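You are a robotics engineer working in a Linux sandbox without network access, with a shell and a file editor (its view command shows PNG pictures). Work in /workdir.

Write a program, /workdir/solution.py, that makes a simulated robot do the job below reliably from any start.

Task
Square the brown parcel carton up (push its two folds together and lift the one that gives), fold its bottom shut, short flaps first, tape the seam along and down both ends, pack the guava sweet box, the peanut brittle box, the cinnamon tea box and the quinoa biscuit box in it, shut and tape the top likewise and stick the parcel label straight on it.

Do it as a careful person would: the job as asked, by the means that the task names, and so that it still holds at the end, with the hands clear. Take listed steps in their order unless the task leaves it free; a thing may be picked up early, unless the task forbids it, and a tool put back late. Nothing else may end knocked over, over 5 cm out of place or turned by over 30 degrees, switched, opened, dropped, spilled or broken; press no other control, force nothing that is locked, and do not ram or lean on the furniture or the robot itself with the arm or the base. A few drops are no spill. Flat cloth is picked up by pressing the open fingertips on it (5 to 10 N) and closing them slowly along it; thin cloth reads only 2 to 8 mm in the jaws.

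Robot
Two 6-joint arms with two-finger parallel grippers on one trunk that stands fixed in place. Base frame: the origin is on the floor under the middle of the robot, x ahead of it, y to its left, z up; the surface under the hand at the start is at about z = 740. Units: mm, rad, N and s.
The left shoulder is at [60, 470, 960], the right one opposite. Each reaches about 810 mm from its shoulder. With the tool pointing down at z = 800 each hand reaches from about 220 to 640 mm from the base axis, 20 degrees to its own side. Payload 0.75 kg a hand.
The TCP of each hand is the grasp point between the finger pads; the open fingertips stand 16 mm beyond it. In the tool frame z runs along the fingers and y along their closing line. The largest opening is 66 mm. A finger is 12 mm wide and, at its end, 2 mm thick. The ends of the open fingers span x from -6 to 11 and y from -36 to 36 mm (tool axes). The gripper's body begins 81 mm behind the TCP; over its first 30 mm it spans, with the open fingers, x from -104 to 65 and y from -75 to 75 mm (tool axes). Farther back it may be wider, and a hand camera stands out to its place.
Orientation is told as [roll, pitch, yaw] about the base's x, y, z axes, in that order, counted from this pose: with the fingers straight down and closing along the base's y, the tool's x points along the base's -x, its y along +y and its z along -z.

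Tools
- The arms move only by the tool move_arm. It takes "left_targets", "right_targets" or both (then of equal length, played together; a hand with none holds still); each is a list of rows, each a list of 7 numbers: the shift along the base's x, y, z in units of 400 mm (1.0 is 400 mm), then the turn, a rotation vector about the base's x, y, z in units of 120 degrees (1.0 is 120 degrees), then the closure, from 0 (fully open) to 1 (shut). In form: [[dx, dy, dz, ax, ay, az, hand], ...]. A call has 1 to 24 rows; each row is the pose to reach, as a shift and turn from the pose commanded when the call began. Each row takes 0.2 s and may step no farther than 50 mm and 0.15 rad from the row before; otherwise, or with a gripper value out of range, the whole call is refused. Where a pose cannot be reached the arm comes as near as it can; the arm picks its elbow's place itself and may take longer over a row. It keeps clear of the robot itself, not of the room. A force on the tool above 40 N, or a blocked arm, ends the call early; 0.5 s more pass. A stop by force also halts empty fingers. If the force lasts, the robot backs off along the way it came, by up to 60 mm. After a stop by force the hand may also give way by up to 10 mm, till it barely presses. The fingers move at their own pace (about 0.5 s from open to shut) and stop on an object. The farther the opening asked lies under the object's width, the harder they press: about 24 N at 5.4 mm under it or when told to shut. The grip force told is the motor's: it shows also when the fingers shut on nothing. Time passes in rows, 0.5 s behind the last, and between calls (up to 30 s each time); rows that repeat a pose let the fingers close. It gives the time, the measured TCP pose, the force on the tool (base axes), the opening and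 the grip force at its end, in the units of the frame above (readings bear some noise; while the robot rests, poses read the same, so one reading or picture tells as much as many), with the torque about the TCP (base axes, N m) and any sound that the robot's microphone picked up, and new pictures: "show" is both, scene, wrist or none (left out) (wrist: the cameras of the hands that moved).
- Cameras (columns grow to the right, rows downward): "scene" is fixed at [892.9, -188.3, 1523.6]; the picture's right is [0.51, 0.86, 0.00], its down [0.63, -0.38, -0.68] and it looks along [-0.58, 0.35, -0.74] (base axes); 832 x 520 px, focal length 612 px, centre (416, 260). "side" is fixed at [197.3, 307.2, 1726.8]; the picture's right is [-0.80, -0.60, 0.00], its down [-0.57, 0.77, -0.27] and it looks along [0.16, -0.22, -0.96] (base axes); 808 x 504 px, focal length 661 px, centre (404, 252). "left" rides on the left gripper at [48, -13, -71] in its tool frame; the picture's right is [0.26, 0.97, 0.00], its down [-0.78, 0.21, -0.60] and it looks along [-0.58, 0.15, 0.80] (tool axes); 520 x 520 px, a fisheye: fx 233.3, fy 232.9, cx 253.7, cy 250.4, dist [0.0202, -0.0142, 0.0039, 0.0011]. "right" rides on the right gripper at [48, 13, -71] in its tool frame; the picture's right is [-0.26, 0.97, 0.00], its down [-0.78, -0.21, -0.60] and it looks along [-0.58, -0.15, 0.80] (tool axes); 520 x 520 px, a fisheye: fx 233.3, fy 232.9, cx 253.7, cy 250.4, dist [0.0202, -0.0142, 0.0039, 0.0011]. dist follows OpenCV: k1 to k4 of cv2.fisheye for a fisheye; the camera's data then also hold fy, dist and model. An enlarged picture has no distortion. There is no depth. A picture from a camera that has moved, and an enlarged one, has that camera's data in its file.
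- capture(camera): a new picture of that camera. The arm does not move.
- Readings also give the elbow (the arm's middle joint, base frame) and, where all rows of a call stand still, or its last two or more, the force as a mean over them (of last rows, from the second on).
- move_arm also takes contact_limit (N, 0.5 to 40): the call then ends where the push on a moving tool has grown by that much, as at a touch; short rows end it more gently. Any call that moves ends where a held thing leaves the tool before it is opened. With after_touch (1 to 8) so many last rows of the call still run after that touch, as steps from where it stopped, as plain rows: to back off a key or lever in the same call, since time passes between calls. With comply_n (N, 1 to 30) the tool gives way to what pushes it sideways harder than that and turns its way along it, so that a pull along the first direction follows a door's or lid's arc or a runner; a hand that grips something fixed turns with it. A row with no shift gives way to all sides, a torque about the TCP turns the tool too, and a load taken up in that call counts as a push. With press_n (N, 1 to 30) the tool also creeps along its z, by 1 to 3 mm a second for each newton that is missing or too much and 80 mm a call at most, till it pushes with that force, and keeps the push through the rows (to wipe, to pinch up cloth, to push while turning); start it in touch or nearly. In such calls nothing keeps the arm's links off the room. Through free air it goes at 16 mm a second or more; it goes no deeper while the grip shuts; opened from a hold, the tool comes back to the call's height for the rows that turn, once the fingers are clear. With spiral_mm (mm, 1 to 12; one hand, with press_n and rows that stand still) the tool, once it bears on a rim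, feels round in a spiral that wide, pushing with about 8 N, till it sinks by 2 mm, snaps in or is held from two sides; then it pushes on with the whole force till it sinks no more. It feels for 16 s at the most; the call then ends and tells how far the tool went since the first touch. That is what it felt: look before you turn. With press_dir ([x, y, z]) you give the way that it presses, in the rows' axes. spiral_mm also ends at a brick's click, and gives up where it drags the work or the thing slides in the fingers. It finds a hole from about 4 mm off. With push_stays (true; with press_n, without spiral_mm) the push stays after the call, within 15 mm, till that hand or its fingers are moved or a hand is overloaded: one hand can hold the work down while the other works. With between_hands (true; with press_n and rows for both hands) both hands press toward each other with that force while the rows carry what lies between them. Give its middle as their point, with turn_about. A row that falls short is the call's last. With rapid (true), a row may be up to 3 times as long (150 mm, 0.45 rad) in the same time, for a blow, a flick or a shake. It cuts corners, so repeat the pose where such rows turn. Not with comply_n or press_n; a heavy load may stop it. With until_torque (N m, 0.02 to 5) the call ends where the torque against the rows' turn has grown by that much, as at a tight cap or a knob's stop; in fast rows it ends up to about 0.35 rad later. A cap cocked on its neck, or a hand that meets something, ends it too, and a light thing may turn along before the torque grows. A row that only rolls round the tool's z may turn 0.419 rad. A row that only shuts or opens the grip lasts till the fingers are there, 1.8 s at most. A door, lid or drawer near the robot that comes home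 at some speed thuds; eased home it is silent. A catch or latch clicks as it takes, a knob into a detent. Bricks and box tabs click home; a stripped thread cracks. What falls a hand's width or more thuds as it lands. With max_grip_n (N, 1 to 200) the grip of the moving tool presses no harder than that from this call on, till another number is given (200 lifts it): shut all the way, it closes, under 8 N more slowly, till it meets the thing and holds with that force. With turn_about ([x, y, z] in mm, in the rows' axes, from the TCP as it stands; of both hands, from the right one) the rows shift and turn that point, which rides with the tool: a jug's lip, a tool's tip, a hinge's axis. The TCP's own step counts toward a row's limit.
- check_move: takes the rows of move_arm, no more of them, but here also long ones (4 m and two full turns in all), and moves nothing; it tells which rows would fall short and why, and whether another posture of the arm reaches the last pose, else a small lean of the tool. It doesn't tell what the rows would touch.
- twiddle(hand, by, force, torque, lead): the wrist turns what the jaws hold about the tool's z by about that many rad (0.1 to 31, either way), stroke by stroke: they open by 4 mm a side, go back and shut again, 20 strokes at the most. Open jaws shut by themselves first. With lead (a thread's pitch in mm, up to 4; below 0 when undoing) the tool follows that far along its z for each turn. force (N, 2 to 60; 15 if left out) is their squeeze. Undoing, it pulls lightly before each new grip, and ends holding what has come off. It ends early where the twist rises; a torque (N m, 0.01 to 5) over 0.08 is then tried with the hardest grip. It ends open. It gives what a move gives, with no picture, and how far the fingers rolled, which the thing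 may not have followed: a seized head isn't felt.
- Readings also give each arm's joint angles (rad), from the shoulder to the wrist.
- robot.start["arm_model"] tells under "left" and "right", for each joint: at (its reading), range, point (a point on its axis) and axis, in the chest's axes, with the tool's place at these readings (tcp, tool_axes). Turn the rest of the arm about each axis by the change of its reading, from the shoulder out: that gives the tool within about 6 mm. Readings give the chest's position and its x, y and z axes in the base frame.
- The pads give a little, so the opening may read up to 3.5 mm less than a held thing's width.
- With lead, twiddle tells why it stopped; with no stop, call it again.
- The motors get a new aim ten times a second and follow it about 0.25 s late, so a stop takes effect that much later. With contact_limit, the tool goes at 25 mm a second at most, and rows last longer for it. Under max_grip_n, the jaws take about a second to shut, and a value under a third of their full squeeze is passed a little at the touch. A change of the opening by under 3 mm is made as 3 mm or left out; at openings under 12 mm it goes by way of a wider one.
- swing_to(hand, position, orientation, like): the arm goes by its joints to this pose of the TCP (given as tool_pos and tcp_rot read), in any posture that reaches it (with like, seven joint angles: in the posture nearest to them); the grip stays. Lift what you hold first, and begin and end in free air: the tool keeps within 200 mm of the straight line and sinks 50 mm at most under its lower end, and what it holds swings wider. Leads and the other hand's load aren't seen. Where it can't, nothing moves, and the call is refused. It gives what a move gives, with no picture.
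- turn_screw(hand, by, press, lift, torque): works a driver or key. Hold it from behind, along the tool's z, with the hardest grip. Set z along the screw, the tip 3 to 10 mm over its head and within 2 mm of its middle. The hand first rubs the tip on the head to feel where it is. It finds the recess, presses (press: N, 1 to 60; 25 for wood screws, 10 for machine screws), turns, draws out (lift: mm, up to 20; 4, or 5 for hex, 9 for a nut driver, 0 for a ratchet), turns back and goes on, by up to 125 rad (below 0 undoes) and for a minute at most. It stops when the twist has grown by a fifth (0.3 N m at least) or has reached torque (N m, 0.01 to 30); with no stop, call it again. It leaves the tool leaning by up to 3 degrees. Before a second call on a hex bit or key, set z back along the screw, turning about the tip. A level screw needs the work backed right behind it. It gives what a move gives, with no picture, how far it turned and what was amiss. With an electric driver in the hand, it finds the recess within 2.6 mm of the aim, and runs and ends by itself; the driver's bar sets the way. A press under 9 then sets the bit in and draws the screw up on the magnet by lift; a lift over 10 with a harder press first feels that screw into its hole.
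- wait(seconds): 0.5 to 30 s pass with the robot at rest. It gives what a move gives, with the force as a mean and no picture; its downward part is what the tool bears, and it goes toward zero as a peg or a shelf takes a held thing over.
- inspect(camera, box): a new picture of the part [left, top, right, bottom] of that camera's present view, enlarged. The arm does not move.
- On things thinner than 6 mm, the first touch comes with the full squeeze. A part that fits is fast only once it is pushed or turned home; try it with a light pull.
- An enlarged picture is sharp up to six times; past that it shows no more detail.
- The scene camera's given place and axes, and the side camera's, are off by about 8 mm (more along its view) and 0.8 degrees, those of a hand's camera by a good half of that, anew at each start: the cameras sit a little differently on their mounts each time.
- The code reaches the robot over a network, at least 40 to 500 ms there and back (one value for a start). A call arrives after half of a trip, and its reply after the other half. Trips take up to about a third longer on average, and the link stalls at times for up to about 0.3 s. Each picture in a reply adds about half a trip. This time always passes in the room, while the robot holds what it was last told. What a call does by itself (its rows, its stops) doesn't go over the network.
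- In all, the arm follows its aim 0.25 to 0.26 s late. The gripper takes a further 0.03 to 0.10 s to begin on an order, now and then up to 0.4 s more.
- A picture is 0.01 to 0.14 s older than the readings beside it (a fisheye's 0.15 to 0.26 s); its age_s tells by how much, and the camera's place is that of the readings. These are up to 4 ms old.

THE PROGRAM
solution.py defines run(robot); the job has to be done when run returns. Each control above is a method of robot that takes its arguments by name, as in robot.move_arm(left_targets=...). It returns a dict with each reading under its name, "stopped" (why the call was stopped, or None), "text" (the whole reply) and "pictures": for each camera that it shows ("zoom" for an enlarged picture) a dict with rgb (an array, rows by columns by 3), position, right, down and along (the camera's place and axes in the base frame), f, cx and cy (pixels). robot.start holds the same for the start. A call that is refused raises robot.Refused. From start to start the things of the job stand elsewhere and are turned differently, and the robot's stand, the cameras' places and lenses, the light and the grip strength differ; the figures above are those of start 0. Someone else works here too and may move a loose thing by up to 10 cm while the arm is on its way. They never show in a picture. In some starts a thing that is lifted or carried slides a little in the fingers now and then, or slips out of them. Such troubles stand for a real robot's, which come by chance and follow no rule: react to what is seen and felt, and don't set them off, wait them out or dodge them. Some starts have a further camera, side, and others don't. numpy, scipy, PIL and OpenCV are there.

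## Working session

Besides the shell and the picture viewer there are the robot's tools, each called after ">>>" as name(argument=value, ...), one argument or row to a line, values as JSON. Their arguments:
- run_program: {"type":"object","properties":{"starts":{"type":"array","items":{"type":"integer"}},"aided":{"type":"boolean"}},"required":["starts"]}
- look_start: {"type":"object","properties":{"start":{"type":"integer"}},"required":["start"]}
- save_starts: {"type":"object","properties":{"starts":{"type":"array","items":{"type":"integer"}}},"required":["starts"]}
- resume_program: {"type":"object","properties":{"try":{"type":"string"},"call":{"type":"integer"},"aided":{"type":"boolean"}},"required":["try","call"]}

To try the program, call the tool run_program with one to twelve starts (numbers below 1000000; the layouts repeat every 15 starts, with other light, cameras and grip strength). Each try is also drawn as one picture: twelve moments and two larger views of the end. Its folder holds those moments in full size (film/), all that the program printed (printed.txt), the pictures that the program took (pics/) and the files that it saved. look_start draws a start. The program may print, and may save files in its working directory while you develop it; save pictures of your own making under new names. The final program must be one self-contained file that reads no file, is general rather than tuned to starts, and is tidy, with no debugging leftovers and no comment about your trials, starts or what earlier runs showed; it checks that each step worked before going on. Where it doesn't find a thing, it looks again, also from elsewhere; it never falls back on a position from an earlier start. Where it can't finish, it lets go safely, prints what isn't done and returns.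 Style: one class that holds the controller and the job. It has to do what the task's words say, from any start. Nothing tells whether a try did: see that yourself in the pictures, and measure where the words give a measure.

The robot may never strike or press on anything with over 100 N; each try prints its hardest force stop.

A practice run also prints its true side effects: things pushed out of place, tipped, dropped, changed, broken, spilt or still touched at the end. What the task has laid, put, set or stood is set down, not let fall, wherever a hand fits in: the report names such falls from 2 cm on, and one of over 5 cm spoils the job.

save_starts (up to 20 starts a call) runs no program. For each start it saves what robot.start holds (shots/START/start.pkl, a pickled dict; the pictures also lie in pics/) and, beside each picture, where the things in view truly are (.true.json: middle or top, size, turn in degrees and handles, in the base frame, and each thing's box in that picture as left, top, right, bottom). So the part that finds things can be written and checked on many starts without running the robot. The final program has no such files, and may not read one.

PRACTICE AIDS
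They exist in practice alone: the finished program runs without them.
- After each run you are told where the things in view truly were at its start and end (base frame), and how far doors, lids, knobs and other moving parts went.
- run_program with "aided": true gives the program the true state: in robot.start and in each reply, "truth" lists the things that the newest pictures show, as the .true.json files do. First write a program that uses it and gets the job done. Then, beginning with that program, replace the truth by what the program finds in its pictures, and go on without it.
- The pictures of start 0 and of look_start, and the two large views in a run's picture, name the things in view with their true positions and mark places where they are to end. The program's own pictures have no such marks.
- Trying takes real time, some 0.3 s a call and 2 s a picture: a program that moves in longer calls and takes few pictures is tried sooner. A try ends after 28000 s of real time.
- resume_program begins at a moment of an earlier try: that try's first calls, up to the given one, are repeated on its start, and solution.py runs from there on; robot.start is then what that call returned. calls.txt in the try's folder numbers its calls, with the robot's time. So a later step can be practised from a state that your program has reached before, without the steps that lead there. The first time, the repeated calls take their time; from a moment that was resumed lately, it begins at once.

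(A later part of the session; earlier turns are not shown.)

```bash
cd /workdir; cat src/20_survey.py; cat dv.py; cat build.py; cat dry.py
```

```text
    # ------------------------------------------------------------------ survey

    def tour(self):
        """Looks at the table with both hands from many sides and calibrates on those pictures."""
        self.move(*(Step(vec(330, -300 * side_of(h), 1040), DOWN, joints=True) for h in HANDS))
        for h in HANDS:
            self.sync(h)
        # x, y, z, lean (degrees), the way it leans, and the hand's turn about the upright
        stations = {
            "left": [(330, 330, 1060, 0, 0, 0), (400, 600, 930, 0, 0, 0), (330, 560, 960, 35, -70, -40),
                     (420, 430, 930, 25, 180, -100), (470, 280, 900, 20, -60, -130), (400, 150, 920, 40, -70, -60),
                     (480, 200, 900, 30, 0, 10), (440, 380, 920, 25, 80, 80), (340, 250, 1000, 10, 180, 30)],
            "right": [(330, -260, 1040, 0, 0, 0), (350, -130, 920, 0, 0, 0), (440, -100, 930, 35, 40, 60),
                      (480, -200, 900, 20, 100, 130), (400, -280, 900, 30, 90, 90), (330, -330, 930, 20, 180, 30),
                      (450, -260, 900, 25, -40, -50), (400, -180, 900, 15, 180, -20), (330, -200, 1000, 15, 60, 40)]}
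        views = []
        for pair in zip(*stations.values()):
            self.move(*(Step(vec(x, y, z), turn(np.cross(heading(way), Z), lean) @ turn(Z, spin) @ DOWN, joints=True)
                        for x, y, z, lean, way, spin in pair), dwell=2)
            views += [self.look(h) for h in HANDS]
        matches = self.calibrate(views)
        for h in HANDS:
            self.aim[h] = self.aim[h] + self.zero[h]
        return views, matches

import sys,time,pickle,os,glob,copy
sys.path.insert(0,'/workdir')
from job import *
from PIL import Image
np.set_printoptions(precision=1,suppress=True,linewidth=220)
SKIP=('robot','t0','log','T','reading','ncall','verbose')
def start_key(s): return tuple(np.round(s['pictures']['scene']['position']).astype(int))
class D(ParcelPacker):
    """dev wrapper: logging, checkpoints, truth"""
    def __init__(s,robot,ck=None):
        s.log=[]; s.t0=time.time(); s.T={}; s.ncall=0; s.verbose=True
        if ck is None:
            super().__init__(robot); s.cams={c:{k:v for k,v in p.items() if k!='rgb'}|{'shape':p['rgb'].shape} for c,p in robot.start['pictures'].items() if c in('scene','side')}; s.key=start_key(robot.start)
        else:
            st=pickle.load(open(f'/workdir/runs/{ck}.ck','rb')); super().__init__(robot)
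            s.__dict__.update(st)
            if 'left_tool_pos' in robot.start: s.reading=robot.start
        s.note(robot.start)
    def note(s,r):
        for t in r.get('truth') or []: s.T[t['name'].replace('brown parcel carton','c').strip()]=t
    def call(s,name,**a):
        r=super().call(name,**a); s.ncall+=1; s.note(r)
        if r.get('stopped') or 'out of reach' in r.get('text',''):
            print('  !!',s.ncall,[l[:170] for l in r['text'].split('\n') if 'stopped' in l or 'reach' in l])
        for l in r.get('text','').split('\n'):
            if 'sound' in l or 'hear' in l: print('  sound',s.ncall,l)
        return r
    def play(s,rows,options):
        ok=super().play(rows,options)
        s.log.append(dict(n=s.ncall,ok=ok,hands=list(rows),reading={k:v for k,v in s.reading.items() if k not in('pictures','text','truth')},
            **{k:copy.deepcopy(getattr(s,k)) for k in('aim','command','slack','push','synced','zero')}))
        return ok
    def ck(s,name):
        pickle.dump({k:v for k,v in s.__dict__.items() if k not in('robot','t0','log','verbose')}|{'reading':{k:v for k,v in s.reading.items() if k!='pictures'}},open(f'{name}.ck','wb'))
        pickle.dump(s.log,open('moves.pkl','wb'))
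        print('CK',name,'call',s.ncall)
    def cached(s):
        """calibration of this start from an earlier tour"""
        s.zero,s.mount=pickle.load(open('/workdir/cal.pkl','rb'))[s.key]
        for h in HANDS: s.aim[h]=s.joints(h); s.sync(h)
    def rep(s,tag,hs=HANDS):
        o=f"{tag} #{s.ncall} t={s.reading['clock']:.0f}/{time.time()-s.t0:.0f}"
        for h in hs:
            p,R=s.pose(h); c,Rc=s.aimed(h)
            o+=f" |{h[0]} {p} e={p-c} er={np.degrees(rotvec(R@Rc.T))} F={s.force(h)} w={s.width(h)}"
        print(o)
    def see(s,name,P=None,size=280,cams=('scene','side')):
        for c in cams:
            if c in HANDS or P is None: p=s.call('capture',camera=c)['pictures'][c]
            else:
                p=s.cams[c]; d=np.asarray(P,float)-p['position']; z=d@p['along']; u=(p['cx']+p['f']*(d@p['right'])/z,p['cy']+p['f']*(d@p['down'])/z); h=size*p['f']/z; hh,ww=p['shape'][:2]
                p=s.call('inspect',camera=c,box=[int(max(0,u[0]-h)),int(max(0,u[1]-h*.62)),int(min(ww,u[0]+h)),int(min(hh,u[1]+h*.62))])['pictures']['zoom']
            Image.fromarray(p['rgb']).save(f'{name}_{c}.png')
        s.ang(name)
    def ang(s,tag):
        g=lambda k:('%.0f'%s.T[k]['now'] if k in s.T else '?')
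        c=s.T.get('c',{}); i=s.T.get('c inside',{})
        if s.T: print(f"{tag}: wall {g('c left wall')}/{g('c right wall')}",*[e+' '+','.join(w[0].upper()+g(f'c {w} {e} flap') for w in('left','right','front','back')) for e in('bottom','top')],'c',c.get('centre'),c.get('yaw'),c.get('tilt'),'in',i.get('top'),i.get('yaw'))
TIP=vec(3,0,16)
def at(p,R,point=TIP,**k): return Step(np.asarray(p,float)-R@point,R,**k)
def tipof(d,h,point=TIP):
    p,R=d.pose(h); return p+R@point
def zoomh(d,name,h,P,half=70):
    p,R=d.pose(h); 
    if not hasattr(d,'proto'): d.proto={}
    if h not in d.proto: d.proto[h]=d.look(h)
    w=d.place(dict(d.proto[h],q=d.read_joints(h))); u=project(w,P)
    a=np.clip(u-half,0,520-2*half).astype(int)
    p=d.call('inspect',camera=h,box=[int(a[0]),int(a[1]),int(a[0]+2*half),int(a[1]+2*half)])['pictures']['zoom']
    Image.fromarray(p['rgb']).save(f'{name}.png')
def gun_in_tool(d):
    """gun axes and origin in the left tool's frame, from the truth (assumes no roll about the handle)"""
    g=d.T['red tape gun']; p,R=d.pose('left'); c=R.T@(g['centre']-p); k=unit(c-R.T@(g['handles'][0]-p))
    w=unit(np.cross(k,Y)); w=w*-np.sign(w[2] if abs(w[2])>.2 else -w[0]*d.gsign); s=np.cross(w,k); a=np.arctan2(13,94)
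    u=k*np.cos(a)-s*np.sin(a); return c,np.stack([u,np.cross(w,u),w],1)
def truth_frame(d,cams=('scene','side')):
    """carton frame from fresh truth: O, axes [a (right->left wall), b (front->back), h (bottom->top)], wall angle"""
    if DRY and hasattr(d,'frame'): return d.frame
    old=d.T; d.T={}
    for c in cams:
        if c in d.cams or c in HANDS: d.call('capture',camera=c)
    T=d.T; d.T={**old,**T}
    th=next((T[k]['now'] if 'back' not in k else 180-T[k]['now'] for k in('c left wall','c right wall','c back wall') if k in T),90); t=np.radians(th)
    s=vec(-np.cos(t),np.sin(t),0); o=vec(np.sin(t),np.cos(t),0)
    mid={'front':-75*s-2*Y,'back':75*s+2*Y,'left':110*X+2*o,'right':-110*X-2*o}; m=[];w=[]
    for k,p in mid.items():
        n='c' if k=='front' else f'c {k} wall'
        if n in T: m.append(p); w.append(T[n]['centre'])
        for e,sg in(('top',1),('bottom',-1)):
            n=f'c {k} {e} flap'
            if n in T: m.append(p+sg*Z*(50.5 if k in('front','back') else 47)); w.append(T[n]['pivot'])
    m=np.array(m); w=np.array(w,float); r,res=Rotation.align_vectors(w-w.mean(0),m-m.mean(0)); R=r.as_matrix()
    O=w.mean(0)-R@m.mean(0); print('   frame',O,'a %.1f'%bearing(R[:,0]),'h',R[:,2]*100,'wall',th,'n',len(m),'res %.1f'%res)
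    d.frame=O,R,th
    return O,R,th
FLAPS={'left':(1,0),'right':(-1,0),'far':(0,1),'near':(0,-1)}
class Rim:
    """upper end of the standing carton: C centre at long hinge height"""
    def __init__(s,O,F,th=90):
        s.C=O+50.5*Z; s.a=unit(F[:,0]*vec(1,1,0)); s.a=s.a*np.sign(s.a[1]); s.b=np.cross(s.a,Z); s.ang={k:0. for k in FLAPS}
    def hinge(s,k):
        i,j=FLAPS[k]; out=i*s.a+j*s.b
        return s.C+112*i*s.a+77*j*s.b-3.5*abs(i)*Z,out,np.cross(Z,out)
    def on(s,k,phi,r,off=2,along=0):
        H,out,t=s.hinge(k); c,n=np.cos(np.radians(phi)),np.sin(np.radians(phi))
        return H+r*(c*Z-n*out)+off*(n*Z+c*out)+along*t
    def normal(s,k,phi):
        H,out,t=s.hinge(k); return np.sin(np.radians(phi))*Z+np.cos(np.radians(phi))*out
    def boxes(s,**ang):
        o={}
        for k,(i,j) in FLAPS.items():
            H,out,t=s.hinge(k); w=75 if i else 112; phi=ang.get(k,s.ang[k]); n=s.normal(k,phi)
            o['w_'+k]=Box(H-90*Z,np.stack([t,out,Z],1),vec(w+2,2,90))
            o['f_'+k]=Box(s.on(k,phi,38,0),np.stack([t,n,np.cross(t,n)],1),vec(w-2,2,38))
        return o
def choose(d,hand,pts,worlds,grip=1,leans=range(0,61,10),ok=lambda R:True,spot=TIP,cap=10,pref=None):
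    """one orientation for a list of tip points; worlds: extra boxes at each"""
    base=dict(d.things); best=[]
    for lean in leans:
        for way in (range(0,360,30) if lean else [0]):
            for roll in range(0,360,30):
                R=turn(np.cross(heading(way),Z),lean)@turn(Z,roll)@DOWN
                if not ok(R): continue
                q=None; sc=99
                for p,w in zip(pts,worlds):
                    q=inverse(hand,p-R@spot,R,q)
                    if not within_range(q,.05) or q[2]<.45 or abs(q[4])<.25: sc=-99; break
                    d.things={**base,**w}; sc=min(sc,d.clearance(hand,q,grip,skip=HANDS,fingers=False)[0])
                    if sc<-5: break
                best.append((min(sc,cap)-lean/20-abs(q[5] if q is not None else 0)*.3-(pref(R) if pref else 0),sc,lean,way,roll))
    d.things=base; b=max(best); print('   choose',hand,np.round(b,1))
    return turn(np.cross(heading(b[3]),Z),b[2])@turn(Z,b[4])@DOWN
def firm(d,hands,limit=12,n=2,gain=.8):
    for _ in range(n):
        st={}
        for h in hands:
            J=jacobian(h,d.aim[h])[:3]; C=(J/STIFFNESS)@J.T; err=d.aimed(h)[0]-d.pose(h)[0]
            f=d.push[h]+gain*np.linalg.solve(C+1.0*np.eye(3),err); st[h]=Step(push=f*min(1,limit/np.linalg.norm(f)))
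        d.move(**st,dwell=1)
    print('     push',[d.push[h] for h in hands])
ROLLER=vec(135,-44.5,0)
def gunR(G,m,beta):
    u=-Z*np.cos(np.radians(beta))-m*np.sin(np.radians(beta)); w=np.cross(Z,m)
    return np.stack([u,np.cross(w,u),w],1)@G.T
def held(x):
    """gun origin and axes in the tool from (u of TCP, w of TCP, droop deg, twist deg)"""
    c,n=np.cos(np.radians(x[2])),np.sin(np.radians(x[2])); G=np.array([[c,0,n],[0,-1,0],[n,0,-c]])@turn(Z,x[3])
    return -G@vec(x[0],-13,x[1]),G
def fit_held(v,x0=(-50,0,53,0),rad=37.5,verbose=False):
    p,R=v['tool']; rgb=v['rgb'].astype(float); red=(rgb[...,0]>1.9*rgb[...,1]+8)&(rgb[...,1]<1.5*rgb[...,2]+8)
    c,G=held(x0); u=project(v,p+R@(c+G@vec(30,14,25))).round().astype(int)
    lab,n=ndimage.label(ndimage.binary_opening(red,iterations=1)); ids=lab[max(0,u[1]-15):u[1]+15,u[0]-30:u[0]+30]; m=ndimage.binary_fill_holes(lab==np.bincount(ids[ids>0]).argmax())
    hull=cv2.convexHull(np.argwhere(m)[:,::-1].astype(np.int32))[:,0]; rays=camera_rays(v,hull)@v['R'].T@R; o=R.T@(v['p']-p)
    def f(x):
        c,G=held(x); a=(o-c)@G; d=rays@G; q=a+d*((25-a[2])/d[:,2])[:,None]
        return np.r_[np.hypot(q[:,0]-30,q[:,1]-14)-rad,(x-x0)/vec(5,3,4,5)]
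    s=least_squares(f,vec(*x0),loss='soft_l1')
    if verbose: print(s.x,np.abs(s.fun).mean())
    return s.x
DRY=bool(os.environ.get('DRY'))
if DRY:
    class FakeRobot:
        Refused=Exception
        def __init__(s,start): s.start=start
    def _play(s,rows,options):
        s.ncall+=1; worst=(999,'','')
        for i in range(len(next(iter(rows.values())))):
            for h,path in rows.items(): s.aim[h],s.grip[h],s.push[h]=path[i]
            for h in rows: worst=min(worst,(*s.clearance(h,s.aim[h],fingers=False),h))
        if worst[0]<8: print('   near',s.ncall,'%.0f'%worst[0],*worst[1:])
        s.reading=dict(s.reading,clock=s.reading['clock']+.2*(i+1)+1.0); return True
    D.play=_play; D.joints=lambda s,h:s.aim[h] if hasattr(s,'aim') and h in s.aim else s.read_joints(h)
    D.see=lambda s,*a,**k:None; D.ck=lambda s,n:None; D.sync=lambda s,h:None; D.look=lambda s,h:dict(rgb=np.zeros((4,4,3),np.uint8)); zoomh=lambda *a,**k:None
    def _call(s,name,**a):
        s.ncall+=1
        if name=='capture': s.T.update(s.T0)
        return {}
    D.call=_call; _init=D.__init__
    def _i(s,robot,ck=None): _init(s,robot,ck); s.T0=dict(s.T)
    D.__init__=_i
    fit_held=lambda v,x0=(-50,0,53,0),**k:vec(*x0)
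GUN=np.array([[30+27*i,14+27*j,0,34] for i,j in((1,0),(-1,0),(0,1),(0,-1))]+[[135,-44.5,12,17],[135,-44.5,-12,17],[95,-22,0,30]],float)
import glob,sys
s=''.join(open(f).read() for f in sorted(glob.glob('/workdir/src/*.py')))
open('/workdir/job.py','w').write(s)
import os,sys,re,pickle,runpy
os.environ['DRY']='1'
import dv
src=open('solution.py').read(); m=re.search(r"ck='([^']+)'",src)
start=pickle.load(open(f'runs/{m.group(1)}.ck','rb'))['reading'] if m else pickle.load(open(f'shots/{sys.argv[1]}/start.pkl','rb'))
runpy.run_path('solution.py')['run'](dv.FakeRobot(start))
```

```bash
cd /workdir; for r in 014 018 021 022 023; do echo "=========== $r"; cat runs/${r}_start*/solution.py | head -90; done 2>/dev/null; ls runs
```

```text
=========== 014
import sys; sys.path.insert(0,'/workdir')
from dv import *
def run(robot):
    d=D(robot,ck='013_start11/end')
    for h in HANDS: d.push[h]=d.push[h]*0.6
    c=vec(*d.T['c']['centre']); e=heading(d.T['c']['yaw']); n=np.cross(Z,e)   # e: from A to C
    A=c-110*e; B=c+110*e; A[2]=743; B[2]=744
    RL=d.aimed('left')[1]
    def show(k):
        d.rep(k); print('   tips',tipof(d,'left')-A,tipof(d,'right')-B); d.see(k,c+50*Z,300,cams=['side'])
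    for th,F in [(15,8),(25,6),(35,5),(45,4),(55,3),(65,3),(75,2),(85,2),(90,2),(97,2)]:
        C=B+150*(e*np.cos(np.radians(th))+Z*np.sin(np.radians(th)))+2*e+2*Z; u=unit(C-A)
        RR=tool_axes(leaning(-e,28+th*0.42),x=-n)
        ok=d.move(Step(push=F*e),at(C,RR,push=-F*u),dwell=2,pace=8)
        if th in(25,45,65,90,97): show(f'c{th}')
        if th==90: d.ck('t90')
    d.move(Step(push=0*e),at(C+30*e,RR,push=0*e),dwell=2,pace=5); show('rel30')
    d.move(Step(push=0*e),at(C+60*e+40*Z,RR,push=0*e),dwell=2,pace=8); show('rel60')
    d.call('wait',seconds=10); show('wait')
    d.ck('end')
=========== 018
import sys; sys.path.insert(0,'/workdir')
from dv import *
def run(robot):
    d=D(robot,ck='014_start11/t90')
    c=vec(*d.T['c']['centre']); e=heading(d.T['c']['yaw']); n=np.cross(Z,e)   # e: from A to C
    A=c-110*e; B=c+110*e; A[2]=743; B[2]=744
    RL=d.aimed('left')[1]; RR=d.aimed('right')[1]; C=tipof(d,'right'); A0=tipof(d,'left')
    def show(k):
        d.rep(k); print('   tips',tipof(d,'left')-B,tipof(d,'right')-B); d.see(k,c+80*Z,250,cams=['scene'])
    def go(th,F):
        a=np.radians(th-90); P=B+turn(n,th-90)@(A0-B); u=unit(C-P)
        return d.move(at(P,RL,push=F*u),at(C,RR,push=-F*u),dwell=1,pace=8)
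    for th in (90,100,110,120,130,140):
        go(th,6)
        if th in(100,120,140): show(f'o{th}')
    for th,F in ((130,5),(120,4),(110,3),(100,3),(90,2)): go(th,F)
    show('back')
    d.move(at(A0-20*e,RL,push=0*e),at(C+30*e,RR,push=0*e),pace=6,dwell=2); show('rel')
    d.ck('end')
=========== 021
import sys; sys.path.insert(0,'/workdir')
from dv import *
def show(d,k,P):
    d.rep(k,['left']); d.see(k,P,230,cams=['scene'])
def run(robot):
    d=D(robot,ck='018_start11/end')
    d.move(Step(d.aimed('left')[0]+vec(0,40,150)),Step(d.aimed('right')[0]+vec(-40,-100,60)))
    d.move(right=Step(vec(300,-150,1000),DOWN,joints=True))
    O,F,th=truth_frame(d); a,b,h=F.T
    d.things['carton']=Box(O,F,vec(122,80,127))
    P=O+(75*np.sin(np.radians(th))+2)*b-75*np.cos(np.radians(th))*a-(126.5-55)*h
    z=turn(Z,25)@h
    R=tool_axes(z,y=b)
    d.travel('left',at(P-75*z+22*Z,R,grip=0))
    d.move([at(P-30*z+22*Z,R),at(P,R)],pace=15,dwell=2); d.move(Step(grip=1),dwell=4); show(d,'pinch',O)
    d.ck('pinch')
    p0,R0=d.aimed('left')
    def carry(O2,F2):
        M=F2@F.T; return Step(O2+M@(p0-O),M@R0)
    G=np.stack([Y,X,Z*-1],1); G[:,1]=np.cross(G[:,2],G[:,0]); goal=vec(420,280,866.5)
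    w=rotvec(G@F.T)
    d.move(carry(O+25*Z,F),pace=10,dwell=3); show(d,'lift',O)
    d.move([carry(O*(1-f)+goal*f+Z*(25+50*np.sin(np.pi*f)**.7),from_rotvec(w*f)@F) for f in(.15,.3,.5,.7,.85,.999)],pace=20,dwell=3)
    show(d,'hang',goal); truth_frame(d)
    d.move(carry(goal-2*Z,G),pace=5,dwell=3); show(d,'set',goal)
    d.move(Step(grip=0.6),dwell=3); d.move(Step(d.aimed('left')[0]-90*d.aimed('left')[1][:,2])); 
    O,F,th=truth_frame(d); show(d,'free',goal); d.ck('stand')
    a=unit(F[:,0]*vec(1,1,0)); b=np.cross(a,Z)   # a: to the left, b: away from the robot
    for s in (1,-1):
        H=O*vec(1,1,0)+s*112*a+913.5*Z; inw=-s*a
        R=tool_axes(-Z,x=-b)
        def pt(phi,r,off=4): return H+(r*np.cos(np.radians(phi))+off*np.sin(np.radians(phi)))*Z+(r*np.sin(np.radians(phi))-off*np.cos(np.radians(phi)))*inw+10*b
        d.move([at(pt(0,110,25),R,grip=1),at(pt(0,68,14),R)],pace=25,dwell=1)
        d.move([at(pt(p,r),R) for p,r in((5,64),(20,58),(35,54),(50,50),(70,47),(90,45))],pace=6,dwell=1); show(d,f'f{s}_90',goal)
        d.move([at(pt(p,r,2),R) for p,r in((105,45),(120,45),(135,45),(142,45))],pace=6,dwell=2); show(d,f'f{s}_135',goal)
        d.move([at(pt(90,45),R),at(pt(90,45)+90*Z,R)],pace=15,dwell=1); O,F,th=truth_frame(d); show(d,f'f{s}_free',goal)
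        a=unit(F[:,0]*vec(1,1,0)); b=np.cross(a,Z)
    d.ck('short')
=========== 022
import sys; sys.path.insert(0,'/workdir')
from dv import *
def show(d,k,P):
    d.rep(k); d.see(k,P,200,cams=['scene'])
def run(robot):
    d=D(robot,ck='021_start11/stand'); d.things.pop('carton')
    O,F,th=truth_frame(d); r=Rim(O,F); d.things.update(r.boxes())
    O2=O-85*r.a; r2=Rim(O2,F)
    arc=((0,64),(10,62),(20,58),(35,54),(50,50),(70,47),(90,45))
    Rs={}
    for h in HANDS:
        sub=arc[::3]
        Rs[h]=choose(d,h,[r2.on(h,p,x,4) for p,x in sub],[r2.boxes(left=p,right=p) for p,x in sub],ok=lambda R:R[:,2]@r2.hinge(h)[1]<-.3)
    for k in r.boxes(): d.things.pop(k)
    d.things['carton']=Box(O,F,vec(122,80,127))
    d.travel('left',at(r.on('left',0,64,30),Rs['left'],grip=1))
    d.travel('right',at(r2.on('right',0,64,10),Rs['right'],grip=1))
    d.things.pop('carton')
    d.move(at(r2.on('left',0,64,4),Rs['left']),at(r2.on('right',0,64,4),Rs['right']),pace=8,dwell=2); show(d,'a0',r2.C); d.ck('a0')
    for p,x in arc[1:]:
        d.move(*(at(r2.on(h,p,x,4),Rs[h],push=-2*r2.normal(h,p)) for h in HANDS),pace=6,dwell=2); show(d,f'a{p}',r2.C)
    d.ck('a90')
    d.move(*([at(r2.on(h,50,50,4),Rs[h],push=0*Z),at(r2.on(h,30,80,30),Rs[h])] for h in HANDS),pace=10,dwell=2); show(d,'rel',r2.C); truth_frame(d)
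    d.ck('rel')
=========== 023
import sys; sys.path.insert(0,'/workdir')
from dv import *
def show(d,k,P):
    d.rep(k); d.see(k,P,200,cams=['scene'])
def run(robot):
    d=D(robot,ck='022_start11/rel')
    d.move(right=Step(d.aimed('right')[0]+vec(-60,-140,30)))
    for k in HANDS:
        O,F,th=truth_frame(d); r=Rim(O,F); r.ang.update(left=47,right=53)
        arc=((45,56),(70,50),(90,46),(110,44),(125,44),(137,44))
        R=choose(d,'left',[r.on(k,p,x,3) for p,x in arc[::2]+arc[-1:]],[r.boxes(**{k:p}) for p,x in arc[::2]+arc[-1:]],leans=(0,10,20))
        d.things.update(r.boxes()); d.travel('left',at(r.on(k,45,56,3)+50*Z,R)); [d.things.pop(n) for n in r.boxes()]
        d.move([at(r.on(k,45,56,3)+8*Z,R)]+[at(r.on(k,p,x,2),R,push=-3*Z) for p,x in arc],pace=8,dwell=2); show(d,k+'135',r.C)
        d.move([at(r.on(k,p,44,2),R,push=0*Z) for p in (115,90)]+[at(r.on(k,90,44,2)+100*Z,R)],pace=15,dwell=1); show(d,k+'free',r.C)
    O,F,th=truth_frame(d); r=Rim(O,F); r.ang.update(left=90,right=90); d.ck('short')
    arc=((0,64),(10,62),(20,58),(35,54),(50,52),(70,50),(90,50))
    job={'left':('far',25),'right':('near',45)}; Rs={}
    for h,(k,al) in job.items():
        sub=arc[::3]
        Rs[h]=choose(d,h,[r.on(k,p,x,4,al) for p,x in sub],[r.boxes(far=p,near=p) for p,x in sub],ok=lambda R:R[:,2]@r.hinge(k)[1]<-.15 and R[:,2]@r.a*side_of(h)>.3)
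    d.things.update(r.boxes())
    for h,(k,al) in job.items(): d.travel(h,at(r.on(k,0,64,14,al),Rs[h],grip=1))
    for p,x in arc:
        d.move(*(at(r.on(k,p,x,4,al),Rs[h],push=-2*r.normal(k,p)) for h,(k,al) in job.items()),pace=6,dwell=2); show(d,f'a{p}',r.C)
        print('   gap',d.clearance('left',d.aim['left'],skip=list(d.things)))
    d.ck('a90')
    d.call('wait',seconds=20)
    d.move(*([at(r.on(k,50,52,4,al),Rs[h],push=0*Z),at(r.on(k,30,80,30,al),Rs[h])] for h,(k,al) in job.items()),pace=10,dwell=2); show(d,'rel',r.C); truth_frame(d)
    d.ck('rel')
002_start4
003_start0
003_start1
003_start5
004_start1
005_start11
006_start11
007_start11
008_start11
009_start1
009_start11
010_start11
011_start0
011_start11
011_start5
011_start8
012_start0
013_start11
014_start11
015_start11
016_start11
017_start11
018_start11
019_start11
020_start11
021_start11
022_start11
023_start11
024_start11
025_start11
026_start11
027_start11
028_start11
029_start11
030_start11
031_start11
032_start11
033_start11
034_start11
035_start11
036_start11
037_start11
038_start11
039_start11
040_start11
041_start11
042_start11
043_start11
044_start11
045_start11
046_start11
047_start11
048_start11
049_start11
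```

```bash
cd /workdir; for r in 027 028 029 034 041 048 049; do echo "=========== $r"; cat runs/${r}_start11/solution.py; done
```

```text
=========== 027
import sys; sys.path.insert(0,'/workdir')
from dv import *
def show(d,k,P,pic=True):
    d.rep(k)
    if pic: d.see(k,P,200,cams=['scene'])
def run(robot):
    d=D(robot,ck='023_start11/short')
    O,F,th=truth_frame(d); r=Rim(O,F); r.ang.update(left=74,right=74)
    arc=((0,62),(10,61),(20,60),(30,58),(45,56),(60,54),(75,52),(90,50)); al=62
    RR=choose(d,'right',[r.on('near',p,x,4,al) for p,x in arc[::2]+arc[-1:]],[r.boxes(near=p) for p,x in arc[::2]+arc[-1:]],ok=lambda R:R[:,2]@r.b>.3 and R[:,2]@r.a>.4)
    R=tool_axes(leaning(r.b,6),x=-r.b); W=r.C+46*r.b
    d.things.update(r.boxes())
    d.travel('left',at(W-110*R[:,2],R,grip=0))
    d.move([at(W-30*R[:,2],R)],dwell=1)
    d.move(at(W-6*Z,R,push=-1*Z),pace=5,dwell=2); show(d,'wedge',r.C)
    d.travel('right',at(r.on('near',0,60,16,al),RR,grip=1))
    for (p,x),f in zip(arc,(2,6,7,6,5,4,3,3)):
        n=r.normal('near',p)
        d.move(Step(push=f*n*vec(1,1,0)-1*Z),at(r.on('near',p,x,3,al),RR,push=-f*n),pace=6,dwell=1); show(d,f'n{p}',r.C,p in(30,60,90))
    d.move(right=Step(push=-10*Z),dwell=2)
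    d.move(Step(grip=0.3),dwell=2); d.move(at(W-110*R[:,2],R,push=0*Z),pace=15); show(d,'out',r.C); 
    O,F,th=truth_frame(d); r=Rim(O,F); r.ang.update(left=90,right=90,near=90); d.ck('near')
    al2=-15
    RL=choose(d,'left',[r.on('far',p,x,4,al2) for p,x in arc[::2]+arc[-1:]],[r.boxes(far=p) for p,x in arc[::2]+arc[-1:]],ok=lambda R:R[:,2]@r.b<-.15 and R[:,2]@r.a<-.2)
    d.things.update(r.boxes()); d.travel('left',at(r.on('far',0,60,16,al2),RL,grip=1))
    for (p,x),f in zip(arc,(2,6,7,6,5,4,3,3)):
        n=r.normal('far',p)
        d.move(at(r.on('far',p,x,3,al2),RL,push=-f*n-2*Z),Step(push=f*n*vec(1,1,0)*.7-10*Z),pace=6,dwell=1); show(d,f'f{p}',r.C,p in(20,45,90))
    d.ck('far')
    d.move(*([at(r.on(k,50,52,4,a),R_,push=0*Z),at(r.on(k,45,70,40,a),R_)] for k,a,R_ in(('far',al2,RL),('near',al,RR))),pace=10,dwell=2); show(d,'rel',r.C); truth_frame(d)
    d.ck('rel')
=========== 028
import sys; sys.path.insert(0,'/workdir')
from dv import *
def show(d,k,P,pic=True):
    d.rep(k)
    if pic: d.see(k,P,200,cams=['scene'])
def run(robot):
    d=D(robot,ck='027_start11/near')
    O,F,th=truth_frame(d); r=Rim(O,F); r.ang.update(left=90,right=90,near=90)
    arc=((0,62),(10,61),(20,60),(30,58),(45,56),(60,54),(75,52),(90,50)); al=62; RR=d.aimed('right')[1]
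    al2=-15
    RL=choose(d,'left',[r.on('far',p,x,4,al2) for p,x in arc[::2]+arc[-1:]],[r.boxes(far=p) for p,x in arc[::2]+arc[-1:]],ok=lambda R:R[:,2]@r.b<-.3 and R[:,2]@r.a<-.1)
    d.move([at(r.on('far',0,115,-20,al2),RL,grip=1),at(r.on('far',0,110,16,al2),RL),at(r.on('far',0,62,14,al2),RL)])
    for (p,x),f in zip(arc,(2,6,7,6,5,4,3,3)):
        n=r.normal('far',p)
        d.move(at(r.on('far',p,x,3,al2),RL,push=-f*n-1*Z),Step(push=f*n*vec(1,1,0)*.7-10*Z),pace=6,dwell=1); show(d,f'f{p}',r.C,p in(20,45,90))
    d.ck('far')
    d.move(*([at(r.on(k,50,52,4,a),R_,push=0*Z),at(r.on(k,45,70,40,a),R_)] for k,a,R_ in(('far',al2,RL),('near',al,RR))),pace=10,dwell=2); show(d,'rel',r.C)
    O,F,th=truth_frame(d); r=Rim(O,F); r.ang.update(left=90,right=90,near=50,far=50)
    for k in r.boxes(): d.things.pop(k,0)
    d.things['carton']=Box(O-12*F[:,2]*-1*0,F,vec(116,80,127))
    d.move(Step(d.aimed('left')[0]+vec(0,40,50)),Step(d.aimed('right')[0]+vec(-10,-50,30)))
    g=d.T['red tape gun']; u=heading(g['yaw']); v=np.cross(Z,u); G=vec(*g['centre']); P=G-50*u-13*v
    R=tool_axes(leaning(u,42),x=u)
    d.travel('left',Step(P+80*Z,R,grip=0.2)); d.move(Step(P,R),pace=12,dwell=2); show(d,'gun',P)
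    d.move(Step(grip=1),dwell=4); d.move(Step(P+60*Z,R,push=3.5*Z),pace=10,dwell=2); show(d,'lift',P)
    d.gsign=1; c,Gt=gun_in_tool(d); print(c,Gt*100); d.r=r.__dict__
    d.ck('gun')
=========== 029
import sys; sys.path.insert(0,'/workdir')
from dv import *
def run(robot):
    d=D(robot,ck='028_start11/gun'); O,F,th=truth_frame(d); r=Rim(O,F); r.ang.update(left=90,right=90,near=50,far=50)
    c,G=gun_in_tool(d); roller=c+G@ROLLER; m=r.a; top=r.C+2*Z
    def gun(k,size=130):
        d.see(k,tipof(d,'left',roller),size,cams=['scene']); c2,G2=gun_in_tool(d); p,R=d.pose('left')
        print('   turned',np.degrees(rotvec(G.T@G2)),'roller',(p+R@(c2+G2@ROLLER)-top)@np.stack([r.a,r.b,Z],1)); d.rep(k)
    RR=tool_axes(leaning(r.a,48),x=Z); H=top-88*r.a
    print(inverse('right',H+40*Z,RR),inverse('right',H+40*Z,tool_axes(leaning(r.a,48),x=-Z)))
    if not within_range(inverse('right',H+40*Z,RR),.1): RR=tool_axes(leaning(r.a,48),x=-Z)
    d.travel('right',at(H+95*Z-20*r.a,RR,grip=0.05))
    d.move(right=[at(H+50*Z,RR),at(H+35*Z,RR,push=-2*Z),at(H+18*Z,RR,grip=.2,push=-4*Z),at(H,RR,grip=.3,push=-10*Z)],pace=6,dwell=2); d.see('hold',top,200,['scene']); d.rep('hold')
    W=3.5*Z
    p=top+30*m+12*Z
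    d.move(Step(d.aimed('left')[0]+150*Z))
    d.move(at(p+60*m+60*Z,gunR(G,m,20),roller,joints=True),pace=15,spin=.07); d.move(at(p+20*Z,gunR(G,m,20),roller),pace=12,dwell=2); gun('above')
    c,G=gun_in_tool(d); roller=c+G@ROLLER; d.gun=c,G
    d.move(at(p,gunR(G,m,20),roller,push=W-7*Z),pace=4,dwell=3); gun('down'); d.ck('down')
    d.move(at(p+40*m,gunR(G,m,30),roller),pace=5,dwell=2); gun('mid')
    E=top+114*m
    d.move(at(E+12*Z-3*m,gunR(G,m,50),roller),pace=5,dwell=2); gun('edge'); d.ck('edge')
    st=[]
    for g in (30,60,90):
        n=Z*np.cos(np.radians(g))+m*np.sin(np.radians(g)); st.append(at(E+12*n,gunR(G,m,60),roller,push=W-5*n))
    d.move(st,pace=4,dwell=1); d.move(at(E+12*m-45*Z,gunR(G,m,60),roller),pace=5,dwell=2); gun('wall'); d.ck('wall')
=========== 034
import sys; sys.path.insert(0,'/workdir')
from dv import *
def run(robot):
    d=D(robot,ck='029_start11/down'); O,F,th=truth_frame(d); r=Rim(O,F)
    x0=(-57.5,-2,52.5,0); c,G=held(x0); roller=c+G@ROLLER; m=r.a; top=r.C+2*Z; W=3.5*Z; ax=np.stack([r.a,r.b,Z],1)
    def say(k):
        p,R=d.pose('left'); u=R@G[:,0]; print(k,d.ncall,'rigid',(p+R@roller-top)@ax,'beta %.0f'%np.degrees(np.arctan2(-u@m,-u[2])),d.force('left'),d.width('left'))
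    E=top+109*m-2*Z
    for b in (90,95,100,105,110): print(b,[within_range(inverse('left',*at(E+14.5*m-z*Z,gunR(G,m,b),roller)[:2])) for z in(0,30,60)])
    d.move([at(top+a*m+12*Z,gunR(G,m,10),roller,push=W-4*Z) for a in(42,80)],pace=5,dwell=1); say('a80')
    d.move(at(top+100*m+12*Z,gunR(G,m,45),roller,push=W-3*Z),pace=4,spin=.06,dwell=1); say('a100')
    for g,b,f in ((0,60,3),(30,70,2.5),(60,85,2.5),(90,97,4)):
        n=Z*np.cos(np.radians(g))+m*np.sin(np.radians(g)); d.move(at(E+14.5*n,gunR(G,m,b),roller,push=W-f*n),pace=3,spin=.06,dwell=1); say(f'g{g}')
    d.ck('g90')
    for z in (10,20,30,40,50):
        d.move(at(E+14.5*m-z*Z,gunR(G,m,97),roller,push=W-5*m),pace=4,dwell=1); say(f'z{z}')
    d.ck('wall')
    for b in (80,65,55,45,35):
        d.move(at(E+14.5*m-50*Z,gunR(G,m,b),roller,push=W-3*m),pace=4,spin=.06,dwell=1); say(f'b{b}')
    d.move(at(E+50*m-50*Z,gunR(G,m,45),roller,push=W),pace=6,dwell=2); say('off'); d.see('off',E,130,['scene','left']); d.ck('off')
=========== 041
import sys; sys.path.insert(0,'/workdir')
from dv import *
GUN=np.array([[30+27*i,14+27*j,0,34] for i,j in((1,0),(-1,0),(0,1),(0,-1))]+[[135,-44.5,12,17],[135,-44.5,-12,17],[95,-22,0,30]],float)
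def run(robot):
    d=D(robot,ck='040_start11/up'); O,F,th=truth_frame(d); r=Rim(O,F)
    d.things['carton']=Box(O+38*F[:,2],F,vec(114,79,90))
    u=heading(-14); v=np.cross(Z,u); P=vec(451,610,769)-52*u-13*v; R=tool_axes(leaning(u,42),x=u)
    d.travel('left',Step(P+80*Z,R,grip=0.2)); d.move(Step(P,R),pace=12,dwell=2); d.move(Step(grip=1),dwell=4); d.move([Step(P+60*Z,R,push=3.5*Z),Step(P+230*Z,R)],pace=15)
    m=r.a; top=r.C+2*Z; W=3.5*Z; ax=np.stack([r.a,r.b,Z],1)
    c,G=held((-57,-2,53,0)); d.load['left']=np.c_[c+GUN[:,:3]@G.T,GUN[:,3]]
    d.move(at(top+260*m+30*Z,gunR(G,m,20),c+G@ROLLER,joints=True),dwell=1)
    x0=fit_held(d.look('left'),(-57,-2,53,0)); print(x0); c,G=held(x0); roller=c+G@ROLLER
    def say(k):
        p,R=d.pose('left'); u=R@G[:,0]; print(k,d.ncall,(p+R@roller-top)@ax,'beta %.0f'%np.degrees(np.arctan2(-u@m,-u[2])),d.width('left'))
    H=top-75*r.a-60*r.b; way=r.a+.9*r.b; RR=tool_axes(leaning(way,62),x=Z)
    d.travel('right',at(H+50*Z-20*way,RR,grip=.7)); d.things.pop('carton')
    d.move(right=[at(H+12*Z,RR),at(H,RR,push=-8*Z)],pace=6,dwell=2); d.rep('hold',['right'])
    def g(a,z,b,sk=0,f=None,n=None): return at(top+a*m+z*Z,turn(m,-sk)@gunR(G,m,b),roller,push=None if f is None else W-f*n)
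    d.move([g(0,35,10),g(-100,30,0),g(-135,20,-12),g(-140,-15,-25,4),g(-138,-58,-28,4)],pace=15,dwell=1); say('beside'); d.see('beside',top,260,['scene']); d.ck('beside')
    d.move(g(-126,-58,-28,4,2.5,-m),pace=3,dwell=2); say('touch')
    for z in (-40,-22,-4):
        d.move(g(-126,z,-28,4),pace=4,dwell=1); say(f'z{z}')
    for a,b in ((60,-15),(30,-5),(0,5)):
        n=Z*np.cos(np.radians(a))-m*np.sin(np.radians(a)); d.move(g(-110+16*n@m,-2+16*n[2],b,0,2,n),pace=3,dwell=1); say(f'g{a}')
    d.move(g(-90,12,10,0,3,Z),pace=4,dwell=1); say('a90')
    d.move(g(-40,12,10),pace=8,dwell=1); say('a40')
    d.move([g(-30,40,10,0,0,Z),g(60,100,20),g(200,100,20)],pace=15); say('off')
    p,R=d.aimed('right'); d.move(right=[Step(p+15*Z,push=0*Z),Step(p+40*Z-40*r.a)],pace=10)
    d.move(right=at(top-190*m+10*Z,tool_axes(leaning(m,55),x=Z),grip=0,joints=True),dwell=1); d.see('end',top,260,['right']); d.ck('end')
=========== 048
import sys; sys.path.insert(0,'/workdir')
from dv import *
def run(robot):
    d=D(robot,ck='044_start11/end'); O,F,th=truth_frame(d); r=Rim(O,F)
    m=r.a; top=r.C+2*Z; W=3.5*Z; ax=np.stack([r.a,r.b,Z],1)
    x0=fit_held(d.look('left'),(-60,-2,53,0)); print(x0); c,G=held(x0); roller=c+G@ROLLER
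    tq=lambda: vec(*d.reading['left_wrist_torque'])@d.pose('left')[1][:,2]
    def say(k,look=False):
        p,R=d.pose('left'); u=R@G[:,0]; print(k,d.ncall,(p+R@roller-top)@ax,'beta %.0f'%np.degrees(np.arctan2(-u@m,-u[2])),d.width('left'),'tq %.2f'%tq(),fit_held(d.look('left'),x0) if look else '')
        return (p+R@roller-top)@ax
    def g(a,z,b,sk=0,f=None,n=Z): return at(top+a*m+z*Z,turn(m,-4 if b<-15 else 0)@gunR(G,m,b),roller,push=None if f is None else W-f*n)
    H=top-75*r.a-60*r.b; way=r.a+.9*r.b; RR=tool_axes(leaning(way,62),x=Z)
    d.move(right=[at(top-170*m+40*Z-40*r.b,RR,grip=.7,joints=True),at(H+50*Z-20*way,RR)])
    d.move(right=[at(H+12*Z,RR),at(H,RR,push=-12*Z)],pace=6,dwell=2); d.rep('hold',['right'])
    B=-24
    d.move([g(0,35,10),g(-100,30,0),g(-135,20,-12),g(-140,-15,B),g(-134,-48,B)],pace=15,dwell=1); say('beside'); t0=tq(); a=-110
    d.move(g(a,-48,B,0,8,-m),pace=3,dwell=1); say('touch')
    for z in (-48,-48,-36,-24,-12,-2):
        N=(t0-tq())/.1; a+=float(np.clip((5-N)*3.5,-4,6))
        d.move(g(a,z,B),pace=3,dwell=1); say(f'z{z} a{a:.0f}')
    d.move([g(-130,0,B,0,0),g(-122,18,-10),g(-104,20,5)],pace=6,dwell=1); say('over',True)
    d.move(g(-104,12,10,0,6),pace=3,dwell=1); say('top')
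    d.move(g(-40,12,10),pace=8,dwell=1); say('a40'); truth_frame(d)
    d.move([g(-30,40,10,0,0,Z),g(60,100,20),g(200,100,20)],pace=15); say('off')
    p,R=d.aimed('right'); d.move(right=[Step(p+15*Z,push=0*Z),Step(p+40*Z-40*r.a)],pace=10)
    d.move(right=at(top-190*m+10*Z,tool_axes(leaning(m,55),x=Z),grip=0,joints=True),dwell=1); d.see('end',top,260,['right'])
    x0=fit_held(d.look('left'),x0); print(x0)
    u=heading(-14); v=np.cross(Z,u); P=vec(458,601,769)+x0[0]*u-13*v; R=tool_axes(leaning(u,43),x=u)@turn(Z,0)
    d.things['carton']=Box(O+38*F[:,2],F,vec(114,79,90))
    d.move(g(350,120,20),pace=20); d.move(Step(P+200*Z,R,joints=True)); d.move(Step(P+35*Z,R),pace=15); d.move(Step(P+1*Z,R,push=0*Z),pace=5,dwell=2); d.rep('gun down',['left'])
    d.move(Step(grip=.3),dwell=3); d.load['left']=np.zeros((0,4)); d.move(Step(P+90*Z,R),pace=15); d.ck('gunback')
    O,F,th=truth_frame(d); r=Rim(O,F)
    for k,t in d.T.items():
        if k.endswith(' box') or 'feeder' in k or 'gun' in k: d.things[k]=level_box(t['centre'],t['yaw'],t['size'])
    def pair(O,a,up,lam,gap=0,f=0,grip=None):
        out=[]
        for h in HANDS:
            n=a*side_of(h); z=n*np.cos(np.radians(lam))-up*np.sin(np.radians(lam))
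            out.append(at(O+25*up-n*(114+gap+6*abs(np.sin(np.radians(lam)))),tool_axes(z,x=up),vec(0,0,16),push=f*n,grip=grip))
        return out
    goal=vec(415,258,792.5); a2=heading(78); f=9
    def way(s):
        W=[pair(O+40*Z,r.a,Z,4,f=f)]
        for t in np.linspace(0,1,13)[1:]:
            a=turn(Z,t*(78-bearing(r.a)))@r.a; c=O*(1-t)+goal*t; c[2]=906 if t<.7 else 906-(t-.7)*270
            W.append(pair(c,a,turn(a,s*180*t)@Z,np.interp(t,[0,.5,.7,1],[4,0,-5,-48]),f=f))
        return W
    for h,st,w in zip(HANDS,pair(O+40*Z,r.a,Z,25,45,grip=.1),zip(*way(-1))): d.travel(h,st,then=w)
    d.things.pop('carton')
    for lam in (16,10):
        d.move(*pair(O,r.a,Z,lam,8),pace=15,dwell=1); d.move(*pair(O,r.a,Z,lam,0,f),pace=3,dwell=2)
        d.move(*pair(O+15*Z,r.a,Z,lam,0,f),pace=4,dwell=1); print('lam',lam); truth_frame(d); d.move(*pair(O,r.a,Z,lam,0,f),pace=4,dwell=1); d.move(*pair(O,r.a,Z,lam,8),pace=4)
    d.move(*pair(O,r.a,Z,4,8),pace=15,dwell=1); d.move(*pair(O,r.a,Z,4,0,f),pace=3,dwell=2); d.rep('hug'); d.ck('hug')
    W=way(-1)
    d.move(*W[0],pace=10,dwell=1); d.rep('lift'); truth_frame(d)
    d.move(*zip(*W[1:7]),pace=15,spin=.09,dwell=1); d.rep('half'); truth_frame(d)
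    d.move(*zip(*W[7:]),pace=15,spin=.09,dwell=1); d.rep('round'); truth_frame(d)
    d.move(*pair(goal-1*Z,a2,-Z,-48,0,f),pace=5,dwell=2); d.rep('down')
    d.move(*pair(goal,a2,-Z,-48,3,0),pace=3,dwell=1); d.move(*pair(goal+40*Z,a2,-Z,-48,40,0),pace=15); truth_frame(d); d.see('up',O,260,['scene']); d.ck('up')
=========== 049
import sys; sys.path.insert(0,'/workdir')
from dv import *
def run(robot):
    d=D(robot,ck='048_start11/gunback'); O,F,th=truth_frame(d); r=Rim(O,F)
    for k,t in d.T.items():
        if k.endswith(' box') or 'feeder' in k: d.things[k]=level_box(t['centre'],t['yaw'],t['size'])
    d.things['gun']=level_box((450,610,769),-14,(300,130,56)); d.things['carton']=Box(O+38*F[:,2],F,vec(114,79,90))
    def one(h,form,c,a,th,gap=0,f=0,grip=None):
        roll,lam=form; M=turn(a,th); x=turn(a,th+roll)@-Z; H=c+M@(15*Z-44*np.cross(a,Z))
        n=a*side_of(h); z=n*np.cos(np.radians(lam))-x*np.sin(np.radians(lam))
        return at(H-n*(114+gap+6*np.sin(np.radians(abs(lam)))),tool_axes(z,x=x),vec(0,0,16),push=f*n,grip=grip)
    goal=vec(420,262,819); f=9; a=r.a; keys=[(O+30*Z,a,0,30,0,.3),(O,a,0),(O+15*Z,a,0,0,f)]
    for t in np.linspace(0,1,7)[1:]:
        c=O*(1-t)+goal*t; c[2]=755+126.5*np.cos(t*np.pi/2)+79*np.sin(t*np.pi/2); keys.append((c,a,90*t,0,f))
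    keys+=[(goal,a,90),(goal+20*Z,a,90,30)]; form={}
    for h in HANDS:
        forms=[(roll,lam) for lam in (0,12) for roll in range(-45,315,30)]; paths=[[one(h,fm,*k) for k in keys] for fm in forms]
        p=d.choose(h,paths,skip=('carton',),grip=.3); form[h]=forms[[x is p for x in paths].index(True)]; print(h,form[h],d.ease(h,p)[0])
        d.travel(h,p[0],then=p[1:])
    pair=lambda *k:[one(h,form[h],*k) for h in HANDS]; W=[pair(*k) for k in keys[2:-2]]
    d.things.pop('carton')
    d.move(*pair(O,a,0,8),pace=15,dwell=1); d.move(*pair(O,a,0,0,f),pace=3,dwell=2); d.rep('hug'); d.ck('hug')
    d.move(*W[0],pace=6,dwell=1); d.rep('lift'); truth_frame(d)
    d.move(*zip(*W[1:]),pace=12,spin=.08,dwell=1); d.rep('round'); truth_frame(d)
    d.move(*pair(goal-2*Z,a,90,0,f),pace=5,dwell=1); d.rep('down')
    d.move(*pair(goal,a,90,3,0),pace=3,dwell=1); d.move(*pair(goal+20*Z,a,90,30,0),pace=15)
    if DRY: d.frame=goal,turn(a,90)@F,90
    O,F,th=truth_frame(d); d.ck('side')
    d.things['carton']=Box(O+38*F[:,2],F,vec(114,79,90))
    d.travel('right',Step(vec(300,-150,1000),DOWN))
    h=-F[:,2]; P=O+77*Z-(126.5-55)*h; z=turn(Z,25)@h; R=tool_axes(z,y=Z)
    a=unit(np.cross(Z,h)); F=np.stack([a,np.cross(h,a),h],1)
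    d.travel('left',at(P-75*z+22*Z,R,grip=0)); d.things.pop('carton')
    d.move([at(P-30*z+22*Z,R),at(P,R)],pace=15,dwell=2); d.move(Step(grip=1),dwell=4); d.rep('pinch',['left'])
    p0,R0=d.aimed('left')
    def carry(O2,F2):
        M=F2@F.T; return Step(O2+M@(p0-O),M@R0)
    a=heading(85); G=np.stack([a,np.cross(-Z,a),-Z],1); goal=vec(410,330,792.5); w=rotvec(G@F.T)
    d.move(carry(O+25*Z,F),pace=10,dwell=1)
    d.move([carry(O*(1-f)+goal*f+Z*(25+25*np.sin(np.pi*f)**.7),from_rotvec(w*f)@F) for f in(.15,.3,.5,.7,.85,.999)],pace=20,dwell=2); truth_frame(d)
    d.move(carry(goal-1*Z,G),pace=5,dwell=2); d.rep('set',['left'])
    d.move(Step(grip=0.6),dwell=3); d.move(Step(d.aimed('left')[0]-90*d.aimed('left')[1][:,2])); truth_frame(d); d.ck('stand')
    for k,t in d.T.items():
        if k.endswith(' box') or 'feeder' in k or 'label' in k or 'board' in k: print(k,t['centre'],t['yaw'],t['size'])
```

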